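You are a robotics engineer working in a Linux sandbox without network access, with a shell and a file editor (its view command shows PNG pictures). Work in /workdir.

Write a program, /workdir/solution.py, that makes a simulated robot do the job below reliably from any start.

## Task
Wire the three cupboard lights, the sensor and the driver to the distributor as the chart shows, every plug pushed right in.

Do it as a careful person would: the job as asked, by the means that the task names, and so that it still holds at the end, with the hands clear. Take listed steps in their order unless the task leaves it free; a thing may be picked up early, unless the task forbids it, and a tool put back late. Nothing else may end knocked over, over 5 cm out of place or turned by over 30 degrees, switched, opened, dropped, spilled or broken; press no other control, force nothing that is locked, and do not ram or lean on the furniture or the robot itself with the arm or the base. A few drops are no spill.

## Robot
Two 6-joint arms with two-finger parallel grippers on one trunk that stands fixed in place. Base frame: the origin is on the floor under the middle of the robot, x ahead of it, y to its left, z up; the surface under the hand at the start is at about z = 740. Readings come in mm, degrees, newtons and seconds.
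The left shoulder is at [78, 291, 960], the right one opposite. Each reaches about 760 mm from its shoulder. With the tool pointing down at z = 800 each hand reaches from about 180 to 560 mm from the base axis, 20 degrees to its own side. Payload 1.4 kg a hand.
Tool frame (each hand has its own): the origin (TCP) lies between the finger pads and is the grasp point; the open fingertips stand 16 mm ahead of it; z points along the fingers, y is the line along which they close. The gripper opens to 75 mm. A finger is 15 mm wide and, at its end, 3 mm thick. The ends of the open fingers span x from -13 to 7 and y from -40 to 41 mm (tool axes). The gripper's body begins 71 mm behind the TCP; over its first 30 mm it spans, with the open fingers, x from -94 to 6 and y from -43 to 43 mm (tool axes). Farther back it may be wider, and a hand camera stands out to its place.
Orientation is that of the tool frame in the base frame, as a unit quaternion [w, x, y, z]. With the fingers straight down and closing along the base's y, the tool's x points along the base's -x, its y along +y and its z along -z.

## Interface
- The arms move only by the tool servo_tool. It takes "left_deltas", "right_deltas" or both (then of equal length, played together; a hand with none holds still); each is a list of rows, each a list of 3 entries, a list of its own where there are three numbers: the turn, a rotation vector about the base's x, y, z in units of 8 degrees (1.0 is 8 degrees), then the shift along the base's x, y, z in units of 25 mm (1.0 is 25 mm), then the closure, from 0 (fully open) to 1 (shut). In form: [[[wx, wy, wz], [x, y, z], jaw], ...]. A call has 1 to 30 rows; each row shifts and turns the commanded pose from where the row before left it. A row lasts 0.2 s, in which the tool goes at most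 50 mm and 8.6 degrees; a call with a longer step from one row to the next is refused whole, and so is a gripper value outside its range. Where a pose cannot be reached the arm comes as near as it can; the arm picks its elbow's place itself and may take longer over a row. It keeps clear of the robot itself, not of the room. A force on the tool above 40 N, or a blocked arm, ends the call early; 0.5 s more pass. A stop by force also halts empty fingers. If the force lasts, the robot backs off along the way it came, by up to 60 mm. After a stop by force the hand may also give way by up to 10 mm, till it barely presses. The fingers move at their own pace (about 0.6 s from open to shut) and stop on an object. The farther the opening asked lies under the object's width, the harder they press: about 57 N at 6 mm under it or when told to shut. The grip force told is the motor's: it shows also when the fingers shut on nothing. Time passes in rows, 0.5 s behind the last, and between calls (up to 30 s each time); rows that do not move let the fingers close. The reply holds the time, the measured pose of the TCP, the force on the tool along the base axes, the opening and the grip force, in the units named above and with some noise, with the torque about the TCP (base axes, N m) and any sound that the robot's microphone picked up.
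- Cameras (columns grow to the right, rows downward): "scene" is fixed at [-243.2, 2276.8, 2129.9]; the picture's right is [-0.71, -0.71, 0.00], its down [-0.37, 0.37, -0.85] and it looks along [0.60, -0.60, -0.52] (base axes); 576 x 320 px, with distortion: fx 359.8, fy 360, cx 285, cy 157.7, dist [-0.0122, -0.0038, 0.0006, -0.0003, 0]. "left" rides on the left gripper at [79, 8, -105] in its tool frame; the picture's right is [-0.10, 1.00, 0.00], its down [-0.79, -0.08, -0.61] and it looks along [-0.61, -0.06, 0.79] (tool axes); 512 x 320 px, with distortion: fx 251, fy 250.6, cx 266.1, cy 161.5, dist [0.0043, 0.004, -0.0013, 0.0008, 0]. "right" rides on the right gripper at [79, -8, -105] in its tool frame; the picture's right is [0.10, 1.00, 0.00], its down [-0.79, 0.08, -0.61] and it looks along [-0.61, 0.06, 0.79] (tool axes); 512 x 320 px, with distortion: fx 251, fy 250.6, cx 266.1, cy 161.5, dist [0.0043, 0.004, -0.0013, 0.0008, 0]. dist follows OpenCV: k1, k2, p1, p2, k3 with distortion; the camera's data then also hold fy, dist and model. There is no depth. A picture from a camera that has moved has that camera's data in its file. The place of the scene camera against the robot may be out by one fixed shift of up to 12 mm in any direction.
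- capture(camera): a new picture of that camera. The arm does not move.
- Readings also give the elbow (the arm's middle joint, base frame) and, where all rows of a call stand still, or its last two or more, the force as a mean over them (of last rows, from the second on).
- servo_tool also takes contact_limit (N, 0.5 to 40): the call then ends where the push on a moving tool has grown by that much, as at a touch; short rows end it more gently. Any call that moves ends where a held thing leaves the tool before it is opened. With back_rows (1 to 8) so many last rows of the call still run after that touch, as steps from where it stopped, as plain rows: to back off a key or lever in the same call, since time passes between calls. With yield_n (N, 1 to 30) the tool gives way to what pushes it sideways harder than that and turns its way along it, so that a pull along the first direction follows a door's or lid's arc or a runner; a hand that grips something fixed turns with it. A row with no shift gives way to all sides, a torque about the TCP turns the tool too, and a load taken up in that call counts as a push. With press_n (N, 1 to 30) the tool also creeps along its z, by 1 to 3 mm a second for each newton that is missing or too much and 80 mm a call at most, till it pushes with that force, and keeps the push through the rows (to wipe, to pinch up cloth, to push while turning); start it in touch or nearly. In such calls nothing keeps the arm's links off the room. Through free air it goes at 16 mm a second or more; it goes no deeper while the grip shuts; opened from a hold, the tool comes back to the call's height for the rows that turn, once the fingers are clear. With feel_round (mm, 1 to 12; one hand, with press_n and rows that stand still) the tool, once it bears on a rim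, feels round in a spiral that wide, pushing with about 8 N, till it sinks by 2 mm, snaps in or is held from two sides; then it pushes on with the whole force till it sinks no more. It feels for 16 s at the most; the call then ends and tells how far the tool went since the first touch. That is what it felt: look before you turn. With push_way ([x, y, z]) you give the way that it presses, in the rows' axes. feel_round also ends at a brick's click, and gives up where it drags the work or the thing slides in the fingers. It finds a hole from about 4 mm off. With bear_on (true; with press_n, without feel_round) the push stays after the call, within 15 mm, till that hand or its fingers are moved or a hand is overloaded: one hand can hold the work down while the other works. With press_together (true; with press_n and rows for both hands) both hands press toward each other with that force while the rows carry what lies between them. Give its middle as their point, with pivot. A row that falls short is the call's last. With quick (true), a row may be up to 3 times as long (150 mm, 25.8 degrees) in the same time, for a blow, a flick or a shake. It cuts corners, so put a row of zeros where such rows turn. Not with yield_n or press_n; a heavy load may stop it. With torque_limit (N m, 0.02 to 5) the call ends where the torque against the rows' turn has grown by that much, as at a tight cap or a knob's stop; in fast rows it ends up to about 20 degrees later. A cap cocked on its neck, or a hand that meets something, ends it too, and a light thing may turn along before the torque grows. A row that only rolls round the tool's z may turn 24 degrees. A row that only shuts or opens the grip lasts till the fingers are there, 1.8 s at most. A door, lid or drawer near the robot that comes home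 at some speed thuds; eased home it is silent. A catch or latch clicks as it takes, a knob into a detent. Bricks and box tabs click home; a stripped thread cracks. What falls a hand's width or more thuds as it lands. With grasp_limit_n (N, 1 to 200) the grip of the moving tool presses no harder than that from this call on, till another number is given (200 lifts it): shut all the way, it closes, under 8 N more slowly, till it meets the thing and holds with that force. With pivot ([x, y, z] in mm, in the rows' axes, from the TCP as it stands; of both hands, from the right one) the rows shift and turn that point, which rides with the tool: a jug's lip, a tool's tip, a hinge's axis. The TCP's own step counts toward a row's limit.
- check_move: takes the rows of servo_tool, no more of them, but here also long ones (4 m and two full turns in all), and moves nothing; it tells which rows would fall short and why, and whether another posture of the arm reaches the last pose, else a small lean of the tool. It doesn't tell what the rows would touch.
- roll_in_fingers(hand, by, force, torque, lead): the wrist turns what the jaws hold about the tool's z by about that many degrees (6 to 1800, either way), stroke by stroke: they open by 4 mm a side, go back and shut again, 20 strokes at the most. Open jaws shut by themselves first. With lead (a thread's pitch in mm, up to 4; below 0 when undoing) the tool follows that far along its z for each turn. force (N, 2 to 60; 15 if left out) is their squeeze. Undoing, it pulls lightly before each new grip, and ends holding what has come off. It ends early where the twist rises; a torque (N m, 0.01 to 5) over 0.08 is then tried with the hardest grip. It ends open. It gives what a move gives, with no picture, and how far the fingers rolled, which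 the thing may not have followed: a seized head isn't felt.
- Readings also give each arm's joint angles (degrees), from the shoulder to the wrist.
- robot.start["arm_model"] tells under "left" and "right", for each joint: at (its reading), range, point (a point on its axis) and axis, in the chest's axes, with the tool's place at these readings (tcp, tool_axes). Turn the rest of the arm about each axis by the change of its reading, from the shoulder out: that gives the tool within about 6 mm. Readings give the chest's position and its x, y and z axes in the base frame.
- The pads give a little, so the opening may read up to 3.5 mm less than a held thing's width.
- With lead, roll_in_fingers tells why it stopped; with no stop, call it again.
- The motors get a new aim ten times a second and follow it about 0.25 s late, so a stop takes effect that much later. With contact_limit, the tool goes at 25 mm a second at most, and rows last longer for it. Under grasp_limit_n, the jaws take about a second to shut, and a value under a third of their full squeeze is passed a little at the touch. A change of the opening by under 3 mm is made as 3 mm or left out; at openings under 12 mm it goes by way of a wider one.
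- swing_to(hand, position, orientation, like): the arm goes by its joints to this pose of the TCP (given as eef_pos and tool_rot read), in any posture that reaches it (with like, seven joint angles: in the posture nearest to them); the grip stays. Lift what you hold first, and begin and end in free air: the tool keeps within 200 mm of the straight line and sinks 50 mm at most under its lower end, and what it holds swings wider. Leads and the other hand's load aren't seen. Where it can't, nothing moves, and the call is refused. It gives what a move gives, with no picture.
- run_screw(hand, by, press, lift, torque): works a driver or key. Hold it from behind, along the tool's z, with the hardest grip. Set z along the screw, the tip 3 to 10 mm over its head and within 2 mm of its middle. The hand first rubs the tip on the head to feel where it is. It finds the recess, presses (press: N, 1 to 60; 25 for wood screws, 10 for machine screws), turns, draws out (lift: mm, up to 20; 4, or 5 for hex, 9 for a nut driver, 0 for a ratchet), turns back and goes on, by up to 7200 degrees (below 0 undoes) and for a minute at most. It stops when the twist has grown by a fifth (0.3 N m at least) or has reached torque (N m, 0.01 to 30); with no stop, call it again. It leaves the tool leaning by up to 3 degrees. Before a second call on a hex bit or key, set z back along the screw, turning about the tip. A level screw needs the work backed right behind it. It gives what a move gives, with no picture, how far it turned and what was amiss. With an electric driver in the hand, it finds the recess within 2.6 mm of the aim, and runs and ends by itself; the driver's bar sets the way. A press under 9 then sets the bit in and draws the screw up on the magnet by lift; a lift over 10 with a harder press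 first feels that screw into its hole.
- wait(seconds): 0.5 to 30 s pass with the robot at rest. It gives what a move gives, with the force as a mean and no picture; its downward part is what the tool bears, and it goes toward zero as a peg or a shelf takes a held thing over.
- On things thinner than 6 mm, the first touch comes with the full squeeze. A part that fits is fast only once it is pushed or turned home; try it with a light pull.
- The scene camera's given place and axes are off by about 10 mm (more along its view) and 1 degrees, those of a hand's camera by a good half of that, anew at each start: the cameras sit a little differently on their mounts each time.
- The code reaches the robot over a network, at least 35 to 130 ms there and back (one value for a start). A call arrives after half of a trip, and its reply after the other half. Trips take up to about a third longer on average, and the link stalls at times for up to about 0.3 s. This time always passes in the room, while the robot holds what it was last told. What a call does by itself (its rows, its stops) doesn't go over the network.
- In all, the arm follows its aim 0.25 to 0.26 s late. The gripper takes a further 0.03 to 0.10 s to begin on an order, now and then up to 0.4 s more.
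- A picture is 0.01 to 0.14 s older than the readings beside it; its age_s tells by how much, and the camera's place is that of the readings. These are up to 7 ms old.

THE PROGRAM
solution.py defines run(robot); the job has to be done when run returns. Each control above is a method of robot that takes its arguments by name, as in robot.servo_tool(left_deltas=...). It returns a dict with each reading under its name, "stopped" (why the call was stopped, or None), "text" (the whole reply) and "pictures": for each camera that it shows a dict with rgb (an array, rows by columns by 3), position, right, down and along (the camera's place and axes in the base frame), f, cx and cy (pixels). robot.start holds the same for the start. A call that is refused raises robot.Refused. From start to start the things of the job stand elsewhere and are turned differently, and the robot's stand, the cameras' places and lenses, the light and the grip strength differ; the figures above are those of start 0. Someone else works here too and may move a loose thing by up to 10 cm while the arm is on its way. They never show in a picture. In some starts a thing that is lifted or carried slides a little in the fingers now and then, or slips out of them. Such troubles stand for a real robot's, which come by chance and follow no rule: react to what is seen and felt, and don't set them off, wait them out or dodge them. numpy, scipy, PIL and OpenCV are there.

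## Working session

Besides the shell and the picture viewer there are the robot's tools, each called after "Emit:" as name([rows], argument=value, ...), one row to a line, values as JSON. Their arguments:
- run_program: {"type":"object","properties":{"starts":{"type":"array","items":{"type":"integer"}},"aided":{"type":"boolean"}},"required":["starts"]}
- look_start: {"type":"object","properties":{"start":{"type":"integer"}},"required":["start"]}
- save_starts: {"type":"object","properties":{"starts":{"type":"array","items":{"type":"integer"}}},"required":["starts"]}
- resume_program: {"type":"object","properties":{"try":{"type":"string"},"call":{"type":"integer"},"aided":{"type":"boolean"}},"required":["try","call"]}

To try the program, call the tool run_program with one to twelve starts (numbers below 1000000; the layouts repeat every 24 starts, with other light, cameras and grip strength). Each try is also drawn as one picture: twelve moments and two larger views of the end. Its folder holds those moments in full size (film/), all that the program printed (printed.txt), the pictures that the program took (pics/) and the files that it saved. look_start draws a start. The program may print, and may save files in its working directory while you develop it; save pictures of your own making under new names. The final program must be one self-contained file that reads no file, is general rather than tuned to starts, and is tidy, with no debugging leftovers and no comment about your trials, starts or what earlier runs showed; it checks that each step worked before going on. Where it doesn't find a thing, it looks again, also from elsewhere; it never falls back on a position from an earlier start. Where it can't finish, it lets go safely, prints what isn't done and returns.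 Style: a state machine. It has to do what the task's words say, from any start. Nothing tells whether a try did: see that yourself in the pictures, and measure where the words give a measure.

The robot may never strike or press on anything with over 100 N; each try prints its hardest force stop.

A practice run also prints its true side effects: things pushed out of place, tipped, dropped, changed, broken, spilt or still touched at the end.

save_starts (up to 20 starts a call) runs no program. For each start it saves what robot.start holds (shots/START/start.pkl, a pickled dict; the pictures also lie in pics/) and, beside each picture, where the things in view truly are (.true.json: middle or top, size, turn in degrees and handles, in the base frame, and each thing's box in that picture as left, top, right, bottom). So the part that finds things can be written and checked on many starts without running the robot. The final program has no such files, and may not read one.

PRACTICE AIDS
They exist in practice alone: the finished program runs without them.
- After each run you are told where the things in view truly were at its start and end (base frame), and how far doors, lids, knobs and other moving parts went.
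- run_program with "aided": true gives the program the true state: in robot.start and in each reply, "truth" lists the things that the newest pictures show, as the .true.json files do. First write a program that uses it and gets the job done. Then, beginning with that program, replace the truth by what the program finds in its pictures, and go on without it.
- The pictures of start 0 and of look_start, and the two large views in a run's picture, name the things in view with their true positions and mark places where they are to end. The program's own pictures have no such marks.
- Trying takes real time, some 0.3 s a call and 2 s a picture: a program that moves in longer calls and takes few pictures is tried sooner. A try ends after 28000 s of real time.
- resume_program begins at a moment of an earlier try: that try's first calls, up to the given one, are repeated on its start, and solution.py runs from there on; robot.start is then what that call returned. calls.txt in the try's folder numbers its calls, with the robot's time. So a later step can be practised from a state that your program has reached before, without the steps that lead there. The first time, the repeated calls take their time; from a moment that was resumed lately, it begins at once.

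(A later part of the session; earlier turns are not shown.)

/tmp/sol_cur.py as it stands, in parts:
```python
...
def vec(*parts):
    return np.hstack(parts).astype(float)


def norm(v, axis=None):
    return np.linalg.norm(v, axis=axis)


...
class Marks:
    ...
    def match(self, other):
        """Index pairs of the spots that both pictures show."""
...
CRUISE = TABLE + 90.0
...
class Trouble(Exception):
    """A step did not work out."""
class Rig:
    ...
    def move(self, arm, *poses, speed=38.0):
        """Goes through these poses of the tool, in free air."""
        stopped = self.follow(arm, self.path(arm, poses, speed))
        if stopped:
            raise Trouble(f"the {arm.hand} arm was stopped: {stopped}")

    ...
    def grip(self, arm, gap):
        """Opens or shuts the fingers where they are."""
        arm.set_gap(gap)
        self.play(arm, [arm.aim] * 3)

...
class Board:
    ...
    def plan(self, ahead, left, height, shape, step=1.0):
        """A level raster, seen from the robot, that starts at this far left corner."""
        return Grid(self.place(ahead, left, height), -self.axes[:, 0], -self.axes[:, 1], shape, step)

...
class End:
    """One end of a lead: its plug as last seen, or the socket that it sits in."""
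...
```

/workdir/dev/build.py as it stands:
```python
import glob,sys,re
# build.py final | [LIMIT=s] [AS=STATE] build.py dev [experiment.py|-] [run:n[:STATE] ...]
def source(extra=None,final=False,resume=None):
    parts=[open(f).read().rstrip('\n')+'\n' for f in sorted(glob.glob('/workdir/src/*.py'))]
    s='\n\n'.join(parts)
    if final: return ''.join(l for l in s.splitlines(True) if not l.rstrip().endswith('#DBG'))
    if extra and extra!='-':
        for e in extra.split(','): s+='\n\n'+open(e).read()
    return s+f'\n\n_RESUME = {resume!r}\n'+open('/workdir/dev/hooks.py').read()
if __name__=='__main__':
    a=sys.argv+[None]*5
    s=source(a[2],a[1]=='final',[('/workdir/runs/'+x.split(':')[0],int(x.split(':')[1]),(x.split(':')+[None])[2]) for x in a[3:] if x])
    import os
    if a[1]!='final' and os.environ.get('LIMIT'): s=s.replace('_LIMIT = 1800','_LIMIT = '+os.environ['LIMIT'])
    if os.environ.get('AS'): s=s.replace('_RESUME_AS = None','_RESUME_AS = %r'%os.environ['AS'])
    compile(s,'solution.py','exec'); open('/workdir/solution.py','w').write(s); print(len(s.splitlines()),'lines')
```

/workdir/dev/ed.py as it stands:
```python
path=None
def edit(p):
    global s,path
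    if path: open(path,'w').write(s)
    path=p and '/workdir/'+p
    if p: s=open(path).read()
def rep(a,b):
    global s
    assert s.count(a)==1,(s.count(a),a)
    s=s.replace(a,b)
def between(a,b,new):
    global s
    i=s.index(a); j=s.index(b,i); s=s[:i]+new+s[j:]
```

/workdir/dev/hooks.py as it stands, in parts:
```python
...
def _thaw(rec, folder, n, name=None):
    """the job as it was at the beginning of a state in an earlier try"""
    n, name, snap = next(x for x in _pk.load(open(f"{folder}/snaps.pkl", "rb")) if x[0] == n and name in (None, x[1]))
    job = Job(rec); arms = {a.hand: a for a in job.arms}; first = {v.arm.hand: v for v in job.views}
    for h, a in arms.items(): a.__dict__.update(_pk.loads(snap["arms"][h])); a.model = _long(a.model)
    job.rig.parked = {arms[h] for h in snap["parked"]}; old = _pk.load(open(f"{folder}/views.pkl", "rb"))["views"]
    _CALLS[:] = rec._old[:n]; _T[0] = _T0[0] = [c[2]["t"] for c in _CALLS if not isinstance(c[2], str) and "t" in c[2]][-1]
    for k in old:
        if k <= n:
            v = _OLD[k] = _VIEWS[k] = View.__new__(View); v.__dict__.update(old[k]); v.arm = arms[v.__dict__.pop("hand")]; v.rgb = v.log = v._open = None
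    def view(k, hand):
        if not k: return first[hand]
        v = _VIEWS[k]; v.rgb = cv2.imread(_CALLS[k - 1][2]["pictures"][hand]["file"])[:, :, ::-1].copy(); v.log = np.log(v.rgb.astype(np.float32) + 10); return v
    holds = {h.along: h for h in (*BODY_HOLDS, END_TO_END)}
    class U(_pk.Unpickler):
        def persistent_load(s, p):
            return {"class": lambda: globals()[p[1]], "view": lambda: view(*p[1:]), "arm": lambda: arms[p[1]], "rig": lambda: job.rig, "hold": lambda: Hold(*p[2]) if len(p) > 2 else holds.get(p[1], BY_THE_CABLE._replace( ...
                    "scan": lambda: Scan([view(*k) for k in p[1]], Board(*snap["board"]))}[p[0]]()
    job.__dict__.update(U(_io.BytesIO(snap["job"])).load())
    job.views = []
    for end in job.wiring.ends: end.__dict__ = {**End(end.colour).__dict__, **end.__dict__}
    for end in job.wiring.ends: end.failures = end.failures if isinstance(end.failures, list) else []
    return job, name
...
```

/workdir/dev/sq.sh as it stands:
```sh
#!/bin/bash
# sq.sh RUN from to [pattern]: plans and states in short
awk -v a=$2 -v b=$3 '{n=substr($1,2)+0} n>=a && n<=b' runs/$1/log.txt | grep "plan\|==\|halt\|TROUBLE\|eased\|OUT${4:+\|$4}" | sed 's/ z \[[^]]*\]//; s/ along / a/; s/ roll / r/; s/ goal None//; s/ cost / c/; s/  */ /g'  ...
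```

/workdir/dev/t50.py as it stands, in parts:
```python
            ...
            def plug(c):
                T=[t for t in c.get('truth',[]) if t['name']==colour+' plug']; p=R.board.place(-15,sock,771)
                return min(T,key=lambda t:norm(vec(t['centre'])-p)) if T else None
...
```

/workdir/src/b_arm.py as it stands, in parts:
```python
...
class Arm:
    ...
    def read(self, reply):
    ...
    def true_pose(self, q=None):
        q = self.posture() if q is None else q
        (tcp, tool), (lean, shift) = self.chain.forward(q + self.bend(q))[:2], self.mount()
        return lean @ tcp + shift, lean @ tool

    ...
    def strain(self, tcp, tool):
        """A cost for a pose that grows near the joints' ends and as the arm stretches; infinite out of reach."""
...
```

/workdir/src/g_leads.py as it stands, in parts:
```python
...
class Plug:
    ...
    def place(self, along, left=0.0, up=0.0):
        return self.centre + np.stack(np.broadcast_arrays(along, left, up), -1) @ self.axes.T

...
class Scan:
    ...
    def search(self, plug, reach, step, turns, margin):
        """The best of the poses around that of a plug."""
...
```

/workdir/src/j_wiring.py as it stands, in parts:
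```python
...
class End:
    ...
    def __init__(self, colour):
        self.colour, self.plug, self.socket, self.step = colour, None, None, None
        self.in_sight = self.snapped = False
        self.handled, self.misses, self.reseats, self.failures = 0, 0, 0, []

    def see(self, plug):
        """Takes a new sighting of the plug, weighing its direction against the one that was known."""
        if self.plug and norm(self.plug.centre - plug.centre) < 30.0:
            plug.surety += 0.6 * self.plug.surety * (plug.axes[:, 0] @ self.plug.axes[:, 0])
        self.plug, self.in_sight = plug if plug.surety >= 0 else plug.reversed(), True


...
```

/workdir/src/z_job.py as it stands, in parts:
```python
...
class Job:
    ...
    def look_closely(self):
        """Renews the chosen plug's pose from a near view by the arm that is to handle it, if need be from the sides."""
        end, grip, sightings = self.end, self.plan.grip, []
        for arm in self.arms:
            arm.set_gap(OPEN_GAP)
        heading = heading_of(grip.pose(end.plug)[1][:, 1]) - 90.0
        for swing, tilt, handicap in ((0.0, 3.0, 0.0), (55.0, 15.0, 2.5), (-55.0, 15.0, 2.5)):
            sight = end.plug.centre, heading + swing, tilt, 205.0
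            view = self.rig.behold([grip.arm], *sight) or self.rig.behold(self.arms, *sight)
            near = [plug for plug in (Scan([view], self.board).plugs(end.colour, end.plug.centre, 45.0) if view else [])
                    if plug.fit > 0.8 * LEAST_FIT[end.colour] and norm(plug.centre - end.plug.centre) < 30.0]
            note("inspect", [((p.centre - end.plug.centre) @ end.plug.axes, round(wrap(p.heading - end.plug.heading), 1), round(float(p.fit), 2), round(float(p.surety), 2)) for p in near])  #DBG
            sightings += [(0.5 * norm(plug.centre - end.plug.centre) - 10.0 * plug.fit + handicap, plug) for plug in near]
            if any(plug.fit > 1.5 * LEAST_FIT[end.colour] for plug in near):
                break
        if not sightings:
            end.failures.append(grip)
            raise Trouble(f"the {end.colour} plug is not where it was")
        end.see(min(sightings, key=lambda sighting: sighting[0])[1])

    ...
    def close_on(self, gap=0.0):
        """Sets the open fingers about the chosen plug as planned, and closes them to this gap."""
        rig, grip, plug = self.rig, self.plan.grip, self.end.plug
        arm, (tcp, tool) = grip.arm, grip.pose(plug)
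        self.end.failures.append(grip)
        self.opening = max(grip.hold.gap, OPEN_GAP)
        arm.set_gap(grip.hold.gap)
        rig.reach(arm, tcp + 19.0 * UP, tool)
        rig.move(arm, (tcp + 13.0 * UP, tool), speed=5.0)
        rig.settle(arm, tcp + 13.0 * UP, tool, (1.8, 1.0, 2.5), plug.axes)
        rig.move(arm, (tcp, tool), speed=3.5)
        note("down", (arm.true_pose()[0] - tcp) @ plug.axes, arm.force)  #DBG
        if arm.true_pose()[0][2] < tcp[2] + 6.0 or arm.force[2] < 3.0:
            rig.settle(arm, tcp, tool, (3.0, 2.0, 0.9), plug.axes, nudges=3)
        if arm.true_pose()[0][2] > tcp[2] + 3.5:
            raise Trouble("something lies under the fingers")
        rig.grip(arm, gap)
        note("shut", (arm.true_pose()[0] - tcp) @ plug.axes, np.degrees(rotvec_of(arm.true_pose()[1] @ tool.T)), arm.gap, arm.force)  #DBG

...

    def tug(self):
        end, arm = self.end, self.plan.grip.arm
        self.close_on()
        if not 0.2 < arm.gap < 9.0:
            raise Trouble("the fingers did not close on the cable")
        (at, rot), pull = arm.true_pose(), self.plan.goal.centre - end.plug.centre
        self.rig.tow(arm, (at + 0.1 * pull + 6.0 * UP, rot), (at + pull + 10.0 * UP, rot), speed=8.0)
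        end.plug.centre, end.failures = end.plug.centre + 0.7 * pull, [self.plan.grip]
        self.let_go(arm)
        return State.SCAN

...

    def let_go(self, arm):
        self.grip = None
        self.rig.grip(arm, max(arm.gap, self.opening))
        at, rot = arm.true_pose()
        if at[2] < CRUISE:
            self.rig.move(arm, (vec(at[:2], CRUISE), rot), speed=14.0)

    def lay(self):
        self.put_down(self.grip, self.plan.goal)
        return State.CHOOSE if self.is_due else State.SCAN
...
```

View /workdir/view/a.png

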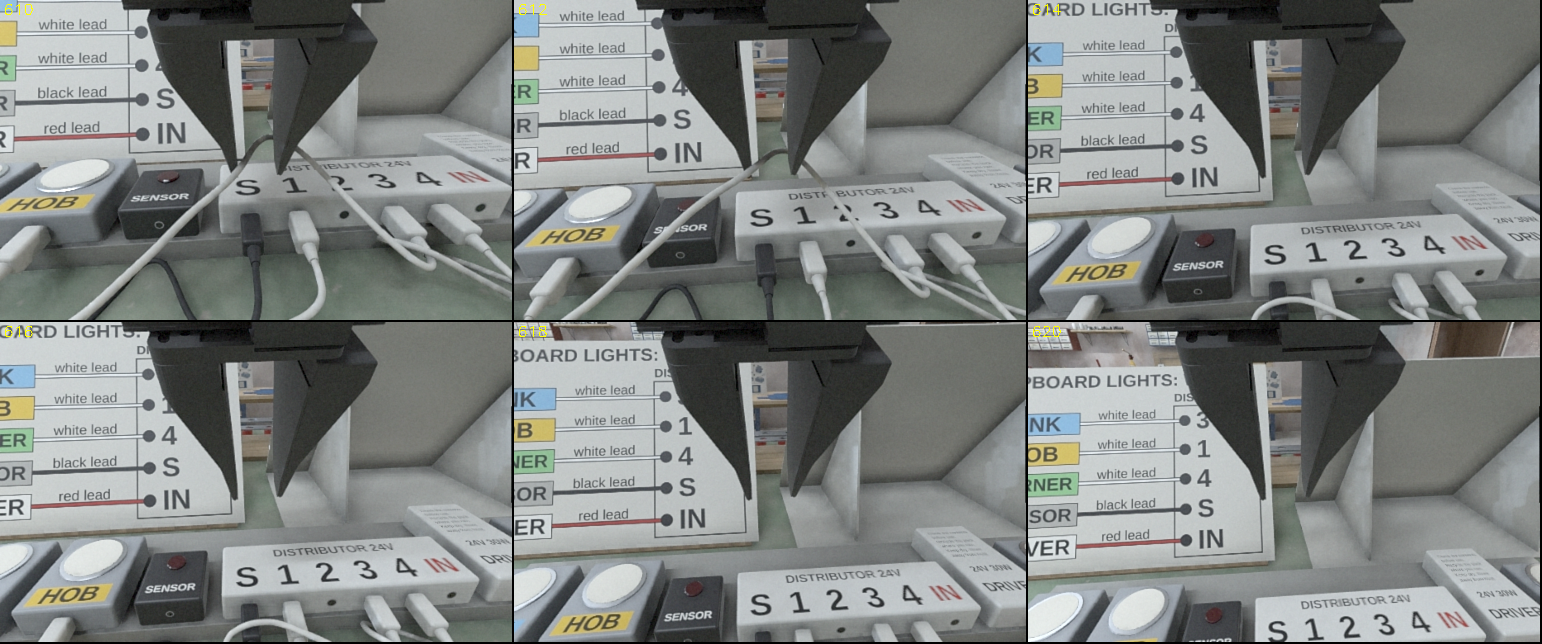

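```bash
cd /workdir && python3 - <<'E'
exec(open('/workdir/dev/ed.py').read())
edit('/workdir/src/z_job.py')
rep('''    def let_go(self, arm):
        self.grip = None
        self.rig.grip(arm, max(arm.gap, self.opening))
        at, rot = arm.true_pose()
        if at[2] < CRUISE:
            self.rig.move(arm, (vec(at[:2], CRUISE), rot), speed=14.0)
''','''    def let_go(self, arm):
        """Opens the fingers and raises them so high that a cable which hangs on one of them slides off."""
        self.grip = None
        self.rig.grip(arm, max(arm.gap, self.opening))
        at, rot = arm.true_pose()
        height = next((z for z in (CRUISE + 70.0, CRUISE + 35.0) if arm.strain(vec(at[:2], z), rot) < math.inf), CRUISE)
        if at[2] < height - 10.0:
            self.rig.move(arm, (vec(at[:2], height), rot), speed=14.0)
''')
rep('''        if not 0.2 < arm.gap < 9.0:
            raise Trouble("the fingers did not close on the cable")
''','''        if arm.gap > 9.0:
            raise Trouble("the fingers did not close on the cable alone")
''')
rep('''        end.plug.centre, end.failures = end.plug.centre + 0.7 * pull, [self.plan.grip]
''','''        end.plug.centre = end.plug.centre + 0.7 * pull
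''')
rep('''    def tug(self):
''','''    def tug(self):
        """Pulls at the cable; the next scan shows whether the plug has come along."""
''')
rep('''            end.failures.append(grip)
            raise''','''            end.mistrust(grip)
            raise''')
rep('''        self.end.failures.append(grip)
''','''        self.end.mistrust(grip)
''')
edit('/workdir/src/j_wiring.py')
rep('''        self.handled, self.misses, self.reseats, self.failures = 0, 0, 0, []

''','''        self.handled = self.misses = self.reseats = 0
        self.failures, self.failed_at = [], None

    def mistrust(self, grip):
        """Counts a grip as a failure until the plug is lifted or seen to have left its place."""
        self.failures.append(grip)
        self.failed_at = self.plug.centre

''')
rep('''        self.plug, self.in_sight = plug if''','''        if self.failures and norm(self.failed_at - plug.centre) > 30.0:
            self.failures = self.failures[-1:]
        self.plug, self.in_sight = plug if''')
edit(None)
E
sed -i 's/    for end in job.wiring.ends: end.failures = end.failures if isinstance(end.failures, list) else \[\]/&\n    for end in job.wiring.ends: end.failed_at = end.plug.centre if end.failed_at is None and end.plug else end.failed_at/' dev/hooks.py
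grep -H "did not close on the cable" runs/033_*/log.txt | cut -c1-120; grep -n "def strain" -A22 src/b_arm.py
```

```text
runs/033_start229/log.txt:[129 195s] TROUBLE TUG the fingers did not close on the cable
runs/033_start229/log.txt:[155 235s] TROUBLE TUG the fingers did not close on the cable
runs/033_start232/log.txt:[217 351s] TROUBLE TUG the fingers did not close on the cable
runs/033_start232/log.txt:[242 392s] TROUBLE TUG the fingers did not close on the cable
runs/033_start232/log.txt:[268 436s] TROUBLE TUG the fingers did not close on the cable
runs/033_start236/log.txt:[177 282s] TROUBLE TUG the fingers did not close on the cable
runs/033_start237/log.txt:[92 140s] TROUBLE TUG the fingers did not close on the cable
runs/033_start239/log.txt:[164 261s] TROUBLE TUG the fingers did not close on the cable
139:    def strain(self, tcp, tool):
140-        """A cost for a pose that grows near the joints' ends and as the arm stretches; infinite out of reach."""
141-        q, miss = self.solve(tcp, tool)
142-        spare = min((q - self.chain.range[:, 0]).min(), (self.chain.range[:, 1] - q).min(), q[2] - STRAIGHT_ELBOW)
143-        if miss > 0.5 or spare < 2.0 or self.evasion(q).any():
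144-            return math.inf
145-        shoulder, wrist = self.chain.forward(q)[2][[0, 5]]
146-        if min(norm((tcp - shoulder)[:2]), norm((wrist - shoulder)[:2])) < SHOULDER_ROOM:
147-            return math.inf
148-        return 5.0 / spare + max(SLOW_ELBOW + 10.0 - q[2], 0.0) / 20.0
149-
150-    def camera(self):
151-        """The camera's place and axes in the tool frame; it is turned about the fingertips, which it sees."""
152-        spin, lever = turn(np.radians(self.model[CAMERA_TURN])), self.eye - FINGERTIP
153-        return FINGERTIP + spin @ lever * (1.0 + self.model[CAMERA_RANGE] / norm(lever)), spin @ self.lens_axes
154-
155-    def camera_jacobian(self, view):
156-        """How the camera shifts (mm) and turns (radians) with each unknown of the model."""
157-        points, axes = self.chain.forward(view.posture + self.bend(view.posture))[2:]
158-        unit = math.radians(1.0)
159-        jacobian = np.zeros((6, len(self.model)))
160-        jacobian[:, OFFSET] = unit * np.hstack([np.cross(axes, view.eye - points), axes]).T
161-        jacobian[:, SAG] = jacobian[:, 1:5] * self.chain.load(view.posture)[1:5]Traceback (most recent call last):
  File "<stdin>", line 2, in <module>
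  File "<string>", line 6, in edit
FileNotFoundError: [Errno 2] No such file or directory: '/workdir//workdir/src/z_job.py'
```

```bash
cd /workdir && python3 - <<'E'
exec(open('/workdir/dev/ed.py').read())
edit('src/z_job.py')
rep('''    def let_go(self, arm):
        self.grip = None
        self.rig.grip(arm, max(arm.gap, self.opening))
        at, rot = arm.true_pose()
        if at[2] < CRUISE:
            self.rig.move(arm, (vec(at[:2], CRUISE), rot), speed=14.0)
''','''    def let_go(self, arm):
        """Opens the fingers and raises them so high that a cable which hangs on one of them slides off."""
        self.grip = None
        self.rig.grip(arm, max(arm.gap, self.opening))
        at, rot = arm.true_pose()
        height = next((z for z in (CRUISE + 70.0, CRUISE + 35.0) if arm.strain(vec(at[:2], z), rot) < math.inf), CRUISE)
        if at[2] < height - 10.0:
            self.rig.move(arm, (vec(at[:2], height), rot), speed=14.0)
''')
rep('''        if not 0.2 < arm.gap < 9.0:
            raise Trouble("the fingers did not close on the cable")
''','''        if arm.gap > 9.0:
            raise Trouble("the fingers did not close on the cable alone")
''')
rep('''        end.plug.centre, end.failures = end.plug.centre + 0.7 * pull, [self.plan.grip]
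''','''        end.plug.centre = end.plug.centre + 0.7 * pull
''')
rep('''    def tug(self):
''','''    def tug(self):
        """Pulls at the cable; the next scan shows whether the plug has come along."""
''')
rep('''            end.failures.append(grip)
            raise''','''            end.mistrust(grip)
            raise''')
rep('''        self.end.failures.append(grip)
''','''        self.end.mistrust(grip)
''')
edit('src/j_wiring.py')
rep('''        self.handled, self.misses, self.reseats, self.failures = 0, 0, 0, []

''','''        self.handled = self.misses = self.reseats = 0
        self.failures, self.failed_at = [], None

    def mistrust(self, grip):
        """Counts a grip as a failure until the plug is lifted or seen to have left its place."""
        self.failures.append(grip)
        self.failed_at = self.plug.centre

''')
rep('''        self.plug, self.in_sight = plug if''','''        if self.failures and norm(self.failed_at - plug.centre) > 30.0:
            self.failures = self.failures[-1:]
        self.plug, self.in_sight = plug if''')
edit(None)
E
for s in 229 232 236 237 239; do echo "== $s"; dev/sq.sh 033_start$s 0 2000 | grep -E "TUG|TROUBLE" | cut -c1-220; done
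```

```text
== 229
[120 177s] plan white [ -27. -226.] -93 to 48.0 right c8.4 rev TUG a-136 r0.0 goal ([-98.0, -105.0], -93) > TUG
[129 195s] TROUBLE TUG the fingers did not close on the cable > RECOVER > SCAN > CHOOSE
[148 219s] plan white [ -26. -225.] -100 to 48.0 left c7.7 TUG a-184 r0.0 goal ([-97.0, -105.0], -100) > TUG
[155 235s] TROUBLE TUG the fingers did not close on the cable > RECOVER > SCAN > CHOOSE
[174 258s] plan white [ -25. -223.] -94 to 48.0 left c8.7 TUG a-160 r0.0 goal ([-96.0, -102.0], -94) > TUG > SCAN > CHOOSE
[461 744s] TROUBLE CHOOSE no hand can take the white plug > RECOVER > SCAN > CHOOSE
== 232
[210 333s] plan white [ -20. -184.] -59 to -16.0 left c6.0 TUG a-88 r0.0 goal ([-89.0, -62.0], -59) > TUG
[217 351s] TROUBLE TUG the fingers did not close on the cable > RECOVER > SCAN > CHOOSE
[236 377s] plan white [ -21. -184.] -60 to -16.0 right c6.2 rev TUG a-112 r0.0 goal ([-90.0, -62.0], -60) > TUG
[242 392s] TROUBLE TUG the fingers did not close on the cable > RECOVER > SCAN > CHOOSE
[261 418s] plan white [ -24. -179.] -47 to -16.0 right c6.4 rev TUG a-133 r0.0 goal ([-93.0, -56.0], -47) > TUG
[268 436s] TROUBLE TUG the fingers did not close on the cable > RECOVER > SCAN > CHOOSE > SCAN > CHOOSE
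== 236
[170 264s] plan white [ -14. -153.] -75 to -16.0 left c5.8 TUG a-65 r0.0 goal ([-83.0, -32.0], -75) > TUG
[177 282s] TROUBLE TUG the fingers did not close on the cable > RECOVER > SCAN > CHOOSE > SCAN > CHOOSE
[563 917s] TROUBLE PICK something lies under the fingers > RECOVER > SCAN > CHOOSE
[631 1018s] TROUBLE INSERT the plug does not go home > RECOVER > SCAN > CHOOSE
[771 1237s] TROUBLE PICK something lies under the fingers > RECOVER > SCAN > CHOOSE
[800 1277s] TROUBLE PICK the fingers did not close on the plug alone > RECOVER > SCAN > CHOOSE
== 237
[84 121s] plan black [ -17. -151.] -86 to 80.0 left c6.6 TUG a-55 r0.0 goal ([-88.0, -30.0], -86) > TUG
[92 140s] TROUBLE TUG the fingers did not close on the cable > RECOVER > SCAN > CHOOSE
[111 168s] plan black [ -16. -150.] -86 to 80.0 right c6.7 rev TUG a-83 r0.0 goal ([-87.0, -30.0], -86) > TUG > SCAN > CHOOSE
[663 1132s] TROUBLE PICK something lies under the fingers > RECOVER > SCAN > CHOOSE
[689 1172s] TROUBLE PICK something lies under the fingers > RECOVER > SCAN > CHOOSE
== 239
[154 241s] plan white [ -16. -124.] -86 to 48.0 left c6.6 TUG a-160 r0.0 goal ([-86.0, -3.0], -86) > TUG
[164 261s] TROUBLE TUG the fingers did not close on the cable > RECOVER > SCAN > CHOOSE
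[183 286s] plan white [ -16. -124.] -84 to 48.0 right c6.8 rev TUG a-41 r0.0 goal ([-86.0, -3.0], -84) > TUG > SCAN > CHOOSE
[213 336s] plan white [ -30. -205.] -83 to 48.0 left c6.8 TUG a-113 r0.0 goal ([-30.0, -65.0], -83) > TUG > SCAN > CHOOSE
[604 1001s] TROUBLE GAUGE it hangs askew in the fingers > RECOVER > SCAN > CHOOSE
```

```bash
cd /workdir && LIMIT=150 python3 dev/build.py dev - 033_start229:120:TUG 033_start232:210:TUG 033_start236:170:TUG 033_start237:84:TUG 033_start239:154:TUG
```

```text
2407 lines
```

Emit:
resume_program(try="033_start229", call=120)

```text
start 229: the program ran to its end; ended at 328 s after 86 calls; force stops 0; side effects: light white b is still touched; picture: runs/035_start229/film.png
truly, at the start (base frame, mm): white lead middle [280.0, 129.0, 742.0]; white plug middle [286.0, 365.0, 746.0], turned -85.0 degrees; white plug middle [276.0, -107.0, 746.0], turned 78.0 degrees; white lead middle [396.0, 188.0, 742.0]; white plug middle [455.0, 417.0, 746.0], turned -125.0 degrees; white plug middle [339.0, -41.0, 746.0], turned 48.0 degrees; white lead middle [464.0, 39.0, 742.0]; white plug middle [467.0, 276.0, 746.0], turned -109.0 degrees; white plug middle [457.0, -197.0, 746.0], turned 70.0 degrees; black lead middle [448.0, 130.0, 743.0]; black plug middle [445.0, 283.0, 746.0], turned -114.0 degrees; black plug middle [454.0, -23.0, 746.0], turned 108.0 degrees; red lead middle [418.0, -200.0, 747.0]; red plug middle [324.0, -241.0, 746.0], turned 15.0 degrees
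truly, at the end (base frame, mm): white lead middle [280.0, 129.0, 742.0]; white lead middle [394.0, 197.0, 746.0]; white plug middle [342.0, -24.0, 770.0], turned -166.0 degrees; red lead middle [416.0, -195.0, 747.0]; red plug middle [323.0, -240.0, 746.0], turned 49.0 degrees; blue rag middle [38.0, -629.0, 843.0], its own corners [[143.0, -509.0, 843.0], [-75.0, -523.0, 844.0], [-62.0, -742.0, 843.0], [155.0, -729.0, 844.0]], 100% lying open; manifold leaflet middle [709.0, -160.0, 873.0], turned 90.0 degrees
dev time limit
```

Emit:
resume_program(try="033_start232", call=210)

```text
start 232: the program ran to its end; ended at 500 s after 92 calls; force stops 0; side effects: light white a is still touched; picture: runs/036_start232/film.png
truly, at the start (base frame, mm): white lead middle [282.0, 125.0, 742.0]; white plug middle [270.0, 360.0, 746.0], turned -81.0 degrees; white plug middle [296.0, -111.0, 746.0], turned 83.0 degrees; white lead middle [472.0, 194.0, 742.0]; white plug middle [476.0, 431.0, 746.0], turned -100.0 degrees; white plug middle [468.0, -42.0, 746.0], turned 65.0 degrees; white lead middle [419.0, 74.0, 742.0]; white plug middle [373.0, 303.0, 746.0], turned -84.0 degrees; white plug middle [466.0, -156.0, 746.0], turned 79.0 degrees; black lead middle [395.0, 162.0, 744.0]; black plug middle [412.0, 314.0, 746.0], turned -48.0 degrees; black plug middle [376.0, 10.0, 746.0], turned 45.0 degrees; red lead middle [431.0, -188.0, 747.0]; red plug middle [348.0, -200.0, 746.0], turned 67.0 degrees
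truly, at the end (base frame, mm): white lead middle [242.0, -72.0, 751.0]; white plug middle [376.0, -50.0, 798.0], turned -179.0 degrees; white plug middle [313.0, -198.0, 746.0], turned 75.0 degrees; white lead middle [406.0, 245.0, 749.0]; white plug middle [479.0, 457.0, 746.0], turned -30.0 degrees; white lead middle [396.0, 135.0, 748.0]; white plug middle [353.0, 338.0, 746.0], turned 68.0 degrees; black lead middle [378.0, 253.0, 746.0]; black plug middle [423.0, 376.0, 747.0], turned -139.0 degrees; red lead middle [431.0, -185.0, 747.0]; red plug middle [347.0, -199.0, 746.0], turned 66.0 degrees; blue rag middle [38.0, -629.0, 843.0], its own corners [[142.0, -509.0, 843.0], [-75.0, -523.0, 844.0], [-63.0, -742.0, 843.0], [155.0, -729.0, 844.0]], 100% lying open; manifold leaflet middle [709.0, -160.0, 873.0], turned 90.0 degrees
dev time limit
```

Emit:
resume_program(try="033_start237", call=84)

```text
start 237: the program ran to its end; ended at 272 s after 84 calls; force stops 0; side effects: none; picture: runs/037_start237/film.png
truly, at the start (base frame, mm): white lead middle [279.0, 136.0, 742.0]; white plug middle [301.0, 371.0, 746.0], turned -89.0 degrees; white plug middle [258.0, -99.0, 746.0], turned 74.0 degrees; white lead middle [319.0, 99.0, 742.0]; white plug middle [334.0, 335.0, 746.0], turned -102.0 degrees; white plug middle [305.0, -136.0, 746.0], turned 67.0 degrees; white lead middle [380.0, 45.0, 742.0]; white plug middle [381.0, 281.0, 746.0], turned -111.0 degrees; white plug middle [378.0, -192.0, 746.0], turned 72.0 degrees; black lead middle [442.0, 25.0, 743.0]; black plug middle [414.0, 176.0, 746.0], turned -102.0 degrees; black plug middle [467.0, -126.0, 746.0], turned 111.0 degrees; red lead middle [429.0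, -204.0, 747.0]; red plug middle [344.0, -252.0, 746.0], turned 27.0 degrees
truly, at the end (base frame, mm): white lead middle [279.0, 136.0, 742.0]; white lead middle [319.0, 99.0, 742.0]; white plug middle [305.0, -136.0, 746.0], turned 67.0 degrees; white lead middle [375.0, 46.0, 742.0]; white plug middle [379.0, 282.0, 746.0], turned 122.0 degrees; white plug middle [378.0, -190.0, 746.0], turned -91.0 degrees; black lead middle [388.0, 214.0, 743.0]; black plug middle [421.0, 357.0, 746.0], turned -97.0 degrees; black plug middle [450.0, 110.0, 746.0], turned 98.0 degrees; red lead middle [429.0, -204.0, 747.0]; red plug middle [344.0, -252.0, 746.0], turned 27.0 degrees; blue rag middle [38.0, -629.0, 843.0], its own corners [[142.0, -509.0, 843.0], [-75.0, -523.0, 844.0], [-63.0, -742.0, 843.0], [155.0, -729.0, 844.0]], 100% lying open
dev time limit
```

Emit:
resume_program(try="033_start239", call=154)

```text
start 239: the program ran to its end; ended at 391 s after 89 calls; force stops 0; side effects: none; picture: runs/038_start239/film.png
truly, at the start (base frame, mm): white lead middle [311.0, 148.0, 742.0]; white plug middle [314.0, 384.0, 746.0], turned -85.0 degrees; white plug middle [310.0, -88.0, 746.0], turned 79.0 degrees; white lead middle [449.0, 140.0, 742.0]; white plug middle [432.0, 376.0, 746.0], turned -95.0 degrees; white plug middle [466.0, -96.0, 746.0], turned 70.0 degrees; white lead middle [421.0, 58.0, 742.0]; white plug middle [389.0, 292.0, 746.0], turned -104.0 degrees; white plug middle [452.0, -176.0, 746.0], turned 89.0 degrees; black lead middle [430.0, 98.0, 744.0]; black plug middle [429.0, 251.0, 746.0], turned 176.0 degrees; black plug middle [403.0, -52.0, 746.0], turned 83.0 degrees; red lead middle [399.0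, -190.0, 747.0]; red plug middle [290.0, -220.0, 746.0], turned 119.0 degrees; manifold leaflet middle [709.0, -160.0, 873.0], turned 90.0 degrees
truly, at the end (base frame, mm): white lead middle [414.0, 248.0, 749.0]; white plug middle [468.0, 76.0, 772.0], turned 178.0 degrees; white lead middle [396.0, 63.0, 742.0]; white plug middle [386.0, 291.0, 746.0], turned 9.0 degrees; white plug middle [450.0, -166.0, 746.0], turned 92.0 degrees; black lead middle [347.0, 203.0, 745.0]; black plug middle [421.0, 311.0, 748.0], turned -129.0 degrees; black plug middle [388.0, 184.0, 747.0], turned -126.0 degrees; red lead middle [399.0, -190.0, 747.0]; red plug middle [290.0, -220.0, 746.0], turned 119.0 degrees; manifold leaflet middle [709.0, -160.0, 873.0], turned 90.0 degrees; blue rag middle [38.0, -629.0, 843.0], its own corners [[143.0, -509.0, 843.0], [-75.0, -523.0, 844.0], [-62.0, -742.0, 843.0], [155.0, -729.0, 844.0]], 100% lying open
dev time limit
```

```bash
cd /workdir && ls runs | tail -6; for r in 035_start229 036_start232 037_start237 038_start239; do echo "== $r"; dev/sq.sh $r 0 2000 | cut -c1-200; grep -E "shut" runs/$r/log.txt | head -3 | cut -c1-140; done
```

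```text
033_start239
034_start218
035_start229
036_start232
037_start237
038_start239
== 035_start229
[120 177s] == TUG > SCAN > CHOOSE
[148 223s] plan white [ -58. -108.] -66 to 48.0 left c0.3 PICK a-3 r0 > INSPECT
[150 229s] plan white [ -58. -108.] -66 to 48.0 left c0.3 PICK a-3 r0 > PICK > GAUGE > INSERT
[177 281s] eased [ 0.33 0.08 -0.81] [-5.9 2.5 1. ] 12.2 snap > SCAN > CHOOSE
[196 306s] plan white [-144. -69.] -107 to -16.0 left c0.2 PICK a-3 r0 > INSPECT
[199 316s] plan white [-143. -69.] -104 to -16.0 left c0.2 PICK a-3 r0 > PICK > GAUGE
[128 190s] shut [ 0.73 -1.84  0.33] [0.36 0.56 0.42] 0.9 [-2.5 -0.9  4.9]
[159 241s] shut [-0.34  0.96 -1.09] [-0.74  0.01 -0.02] 12.2 [ 1.8 -0.9  0.3]
[205 325s] shut [ 0.23  1.66 -0.04] [-0.31 -0.23  0.14] 12.2 [-1.1  1.2  1.7]
== 036_start232
[210 333s] == TUG > SCAN > CHOOSE
[241 385s] plan white [ -98. -105.] -72 to -16.0 right c1.2 PICK a-3 r0 > INSPECT
[244 392s] plan white [ -98. -103.] -71 to -16.0 right c1.1 PICK a-3 r0 > PICK > GAUGE > INSERT
[273 439s] eased [1.16 0.29 0.01] [-2.7 0.5 1.4] 11.8 snap > SCAN > CHOOSE
[292 464s] plan white [-212. 334.] 94 to -48.0 left c0.4 PICK a-3 r0 > INSPECT
[294 471s] plan white [-212. 333.] 94 to -48.0 left c0.4 PICK a-3 r0 > PICK > GAUGE
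[221 352s] shut [0.35 0.95 0.09] [-0.14  0.12 -0.21] 0.0 [-1.4  1.4  1.4]
[249 401s] shut [-1.24  0.7   0.14] [-0.1   0.18  0.07] 11.8 [-0.3  0.   3.4]
[300 480s] shut [ 0.52  0.49 -0.18] [-0.12  0.23  0.14] 12.0 [0.  0.  2.8]
== 037_start237
[84 121s] == TUG > SCAN > CHOOSE
[112 170s] plan black [-87. -32.] -79 to 80.0 left c1.3 PICK a-3 r0.0 goal ([-46.0, 110.0], 1) > INSPECT
[115 180s] plan black [-85. -31.] -79 to 80.0 left c1.3 PICK a-3 r0.0 goal ([-46.0, 110.0], 1) > PICK > LAY > SCAN > CHOOSE
[143 228s] plan black [-35. 61.] -22 to 80.0 left c1.3 PICK a-3 r0.0 goal ([-46.0, 110.0], -2) > INSPECT
[146 237s] plan black [-34. 61.] -30 to 80.0 left c1.4 PICK a-3 r0.0 goal ([-46.0, 110.0], 5) > PICK > LAY > SCAN
[92 137s] shut [ 0.36  1.1  -0.1 ] [ 0.51 -0.09 -0.13] 0.0 [-1.7  1.2  0.8]
[121 190s] shut [-1.58 -0.82 -0.05] [ 0.3   0.14 -0.  ] 12.2 [-1.8  2.3  1.8]
[154 248s] shut [-0.18 -1.   -0.  ] [-0.28  0.19 -0.33] 12.1 [-2.6  1.5  0.7]
== 038_start239
[154 241s] == TUG > SCAN > CHOOSE
[184 291s] plan white [-50. 1.] -64 to 48.0 left c1.3 PICK a-3 r0 > INSPECT
[187 301s] plan white [-49. 1.] -63 to 48.0 left c1.3 PICK a-3 r0 > PICK > GAUGE > INSERT
[217 347s] eased [ 0.16 0.64 -1.08] [-4.5 1.2 1.5] 12.0 snap > SCAN > CHOOSE
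[236 373s] plan white [ -33. -194.] -79 to -16.0 left c6.0 TUG a-89 r0.0 goal ([-103.0, -73.0], -79) > TUG
[164 259s] shut [-1.17  0.31  0.94] [ 0.79 -0.36 -0.08] 1.0 [-2.3  0.3  1.6]
[195 312s] shut [ 0.14 -0.58 -0.8 ] [-0.63  0.19 -0.05] 12.2 [-0.7 -0.7  1.2]
```

```bash
cd /workdir
dev/sq.sh 033_start229 425 520 | cut -c1-220; echo; dev/sq.sh 033_start236 540 900 | cut -c1-220; echo; dev/sq.sh 033_start237 640 800 | cut -c1-220; echo;  dev/sq.sh 032_start212 600 800 | cut -c1-220
```

```text
[425 688s] == CHOOSE
[425 688s] plan black [-40. 296.] 23 to 139.0 left c0.7 PICK a-3 r0.0 goal ([-46.0, 139.0], 3) > INSPECT
[427 693s] plan black [-39. 296.] 24 to 139.0 left c0.7 PICK a-3 r0.0 goal ([-46.0, 139.0], 4) > PICK > LAY > SCAN > CHOOSE
[461 744s] TROUBLE CHOOSE no hand can take the white plug > RECOVER > SCAN > CHOOSE
[479 767s] plan white [-11. 327.] 98 to 213.0 left c4.6 DRAW a0 r0.0 goal ([-42.0, 322.0], 98) > INSPECT
[481 772s] plan white [-10. 327.] 94 to 213.0 left c4.6 DRAW a0 r0.0 goal ([-42.0, 325.0], 94) > DRAW > CHOOSE
[490 787s] plan white [-42. 325.] 94 to 213.0 left c0.3 PICK a-3 r0 > INSPECT
[492 791s] plan white [-38. 326.] 109 to 213.0 left c2.5 rev PICK a-3 r0.0 goal ([-78.0, 366.0], 109) > PICK > LAY > CHOOSE
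[503 816s] plan white [-76. 365.] 109 to 213.0 left c0.5 PICK a-3 r0 > INSPECT
[505 823s] plan white [-77. 364.] 109 to 213.0 left c0.5 PICK a-3 r0 > PICK > GAUGE > INSERT

[554 900s] == CHOOSE
[554 900s] plan black [-65. 16.] -10 to 80.0 left c0.2 PICK a-3 r0 > INSPECT
[557 908s] plan black [-63. 16.] -4 to 80.0 left c0.2 PICK a-3 r0 > PICK
[563 917s] TROUBLE PICK something lies under the fingers > RECOVER > SCAN > CHOOSE
[582 941s] plan black [-62. 14.] -9 to 80.0 right c3.1 PICK a-7 r0 > INSPECT
[585 947s] plan black [-69. 16.] -7 to 80.0 right c3.1 PICK a-7 r0 > PICK > GAUGE > INSERT
[612 988s] eased [ 22.01 -1.72 -14.29] [-2.5 1. 0.9] 11.8  > GAUGE > INSERT
[629 1015s] eased [ 14.08 -0.55 -13.15] [-2.7 -2. 0.2] 11.8 
[631 1018s] TROUBLE INSERT the plug does not go home > RECOVER > SCAN > CHOOSE
[655 1054s] plan black [-71. 116.] 6 to 80.0 left c0.2 PICK a-3 r0 > INSPECT
[657 1058s] plan black [-71. 115.] 6 to 80.0 left c0.2 PICK a-3 r0 > PICK > GAUGE > INSERT
[681 1096s] eased [-0.89 0.81 -1.41] [-4.2 2.1 -0.1] 12.2 snap > SCAN > CHOOSE
[700 1119s] plan black [-30. 235.] 2 to 139.0 left c4.1 PICK a-7 r0 > INSPECT
[703 1127s] plan black [-30. 234.] 2 to 139.0 left c5.8 PICK a-7 r0.0 goal ([-70.0, 134.0], 2) > PICK > LAY > CHOOSE
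[713 1151s] plan black [-68. 135.] 2 to 139.0 left c0.2 PICK a-3 r0 > INSPECT
[715 1153s] plan black [-70. 136.] -8 to 139.0 left c0.2 PICK a-3 r0 > PICK > GAUGE > INSERT
[745 1202s] eased [-2.81 1.53 -1.7 ] [-3.6 1. 2. ] 12.2 snap > SCAN > CHOOSE
[764 1225s] plan red [ -66. -107.] 6 to -80.0 right c0.2 PICK a-3 r0 > INSPECT
[767 1230s] plan red [ -69. -107.] 3 to -80.0 right c0.2 PICK a-3 r0 > PICK
[771 1237s] TROUBLE PICK something lies under the fingers > RECOVER > SCAN > CHOOSE
[790 1260s] plan red [ -65. -109.] 9 to -80.0 left c2.4 PICK a-7 r0 > INSPECT
[792 1266s] plan red [ -71. -110.] 8 to -80.0 left c2.4 PICK a-7 r0 > PICK
[800 1277s] TROUBLE PICK the fingers did not close on the plug alone > RECOVER > SCAN > CHOOSE
[819 1302s] plan red [ -53. -114.] 1 to -80.0 right c4.2 PICK a2 r0 > INSPECT
[822 1307s] plan red [ -52. -115.] 5 to -80.0 right c4.2 PICK a2 r0 > PICK > GAUGE > INSERT
[850 1351s] eased [ 0.44 -0.29 -1.16] [-3.6 -1.8 1.4] 11.8 snap > VERIFY > FINISH

[640 1098s] == SCAN > CHOOSE
[657 1120s] plan red [ -52. -164.] 58 to -80.0 right c0.2 PICK a-3 r0 > INSPECT
[659 1124s] plan red [ -49. -165.] 76 to -80.0 right c0.2 PICK a-3 r0 > PICK
[663 1132s] TROUBLE PICK something lies under the fingers > RECOVER > SCAN > CHOOSE
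[682 1157s] plan red [ -52. -164.] 58 to -80.0 right c3.4 PICK a-7 r0 > INSPECT
[685 1164s] plan red [ -48. -166.] 68 to -80.0 right c3.3 PICK a-7 r0 > PICK
[689 1172s] TROUBLE PICK something lies under the fingers > RECOVER > SCAN > CHOOSE
[708 1195s] plan red [ -53. -164.] 58 to -80.0 right c5.2 PICK a2 r0 > INSPECT
[711 1204s] plan red [ -51. -164.] 50 to -80.0 left c4.6 DRAW a0 r0.0 goal ([-76.0, -143.0], 50) > DRAW > CHOOSE
[726 1232s] plan red [ -76. -143.] 50 to -80.0 right c4.1 PICK a2 r0.0 goal ([-76.0, -143.0], 50) > INSPECT
[729 1240s] plan red [ -75. -145.] 61 to -80.0 right c4.1 PICK a2 r0.0 goal ([-75.0, -145.0], 61) > PICK > LAY > CHOOSE
[742 1262s] plan red [ -73. -145.] 61 to -80.0 right c0.2 PICK a-3 r0 > INSPECT
[744 1263s] plan red [ -71. -147.] 62 to -80.0 right c0.2 PICK a-3 r0 > PICK > GAUGE > INSERT
[773 1312s] eased [ 0.86 -0.56 -0.43] [-5.1 -0.5 2.3] 12.0 snap > VERIFY > FINISH

[611 966s] == CHOOSE
[611 966s] plan black [-64. 150.] -28 to 139.0 left c0.2 PICK a-3 r0 > INSPECT
[615 975s] plan black [-63. 149.] -29 to 139.0 left c0.2 PICK a-3 r0 > PICK > GAUGE > INSERT
[640 1016s] eased [-0.57 1.47 -1.34] [-6. 0.6 1.6] 11.9 snap > SCAN > CHOOSE
[659 1038s] plan red [-107. -117.] 138 to -80.0 right c1.0 PICK a-3 r0 > INSPECT
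[662 1047s] plan red [-106. -116.] 136 to -80.0 right c0.8 PICK a-3 r0 > PICK > GAUGE > INSERT
[684 1082s] eased [10.26 2.72 -8.14] [-0.1 0.1 1. ] 11.9  > GAUGE > INSERT
[714 1142s] eased [ 3.71 -0.52 -3.57] [-0.8 -0.1 1.7] 11.9  > VERIFY > RESEAT
[742 1198s] eased [ 0.88 -0.19 0.5 ] [-3.9 -1.6 0.1] 11.9 snap > VERIFY > FINISH
```

```bash
cd /workdir && G=0.7 python3 dev/pic.py 033_start237 1.2 3 658-712 >/dev/null; python3 - <<'E'
import re
for r,a,b in (('033_start237',655,715),):
    for l in open(f'/workdir/runs/{r}/log.txt'):
        m=re.match(r'\[(\d+) ',l)
        if m and a<=int(m.group(1))<=b and re.search('inspect|down|shut|scan red',l): print(l.rstrip()[:200])
E
G=0.7 python3 dev/pic.py 033_start237 1.2 3 659 685 711 729 744 752
```

```text
[657 1120s] scan red 1 [([-52.0, -164.0], 58, 1.7, 1.3)]
[659 1124s] inspect [(array([ 0.13, -3.03,  0.  ]), 19.0, 1.61, 0.45)]
[663 1132s] down [ 0.9   0.25 10.25] [-2.7 -1.2  8.3]
[682 1157s] scan red 1 [([-52.0, -164.0], 58, 1.7, 1.3)]
[685 1164s] inspect [(array([ 0.56, -4.51,  0.  ]), 10.5, 1.63, 0.06)]
[689 1172s] down [ 0.13 -0.2   8.2 ] [-3.  -1.   7.9]
[708 1195s] scan red 1 [([-53.0, -164.0], 58, 1.5, 1.2)]
[711 1204s] inspect [(array([ 1.56, -0.8 ,  0.  ]), -8.0, 1.64, 1.28)]
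```

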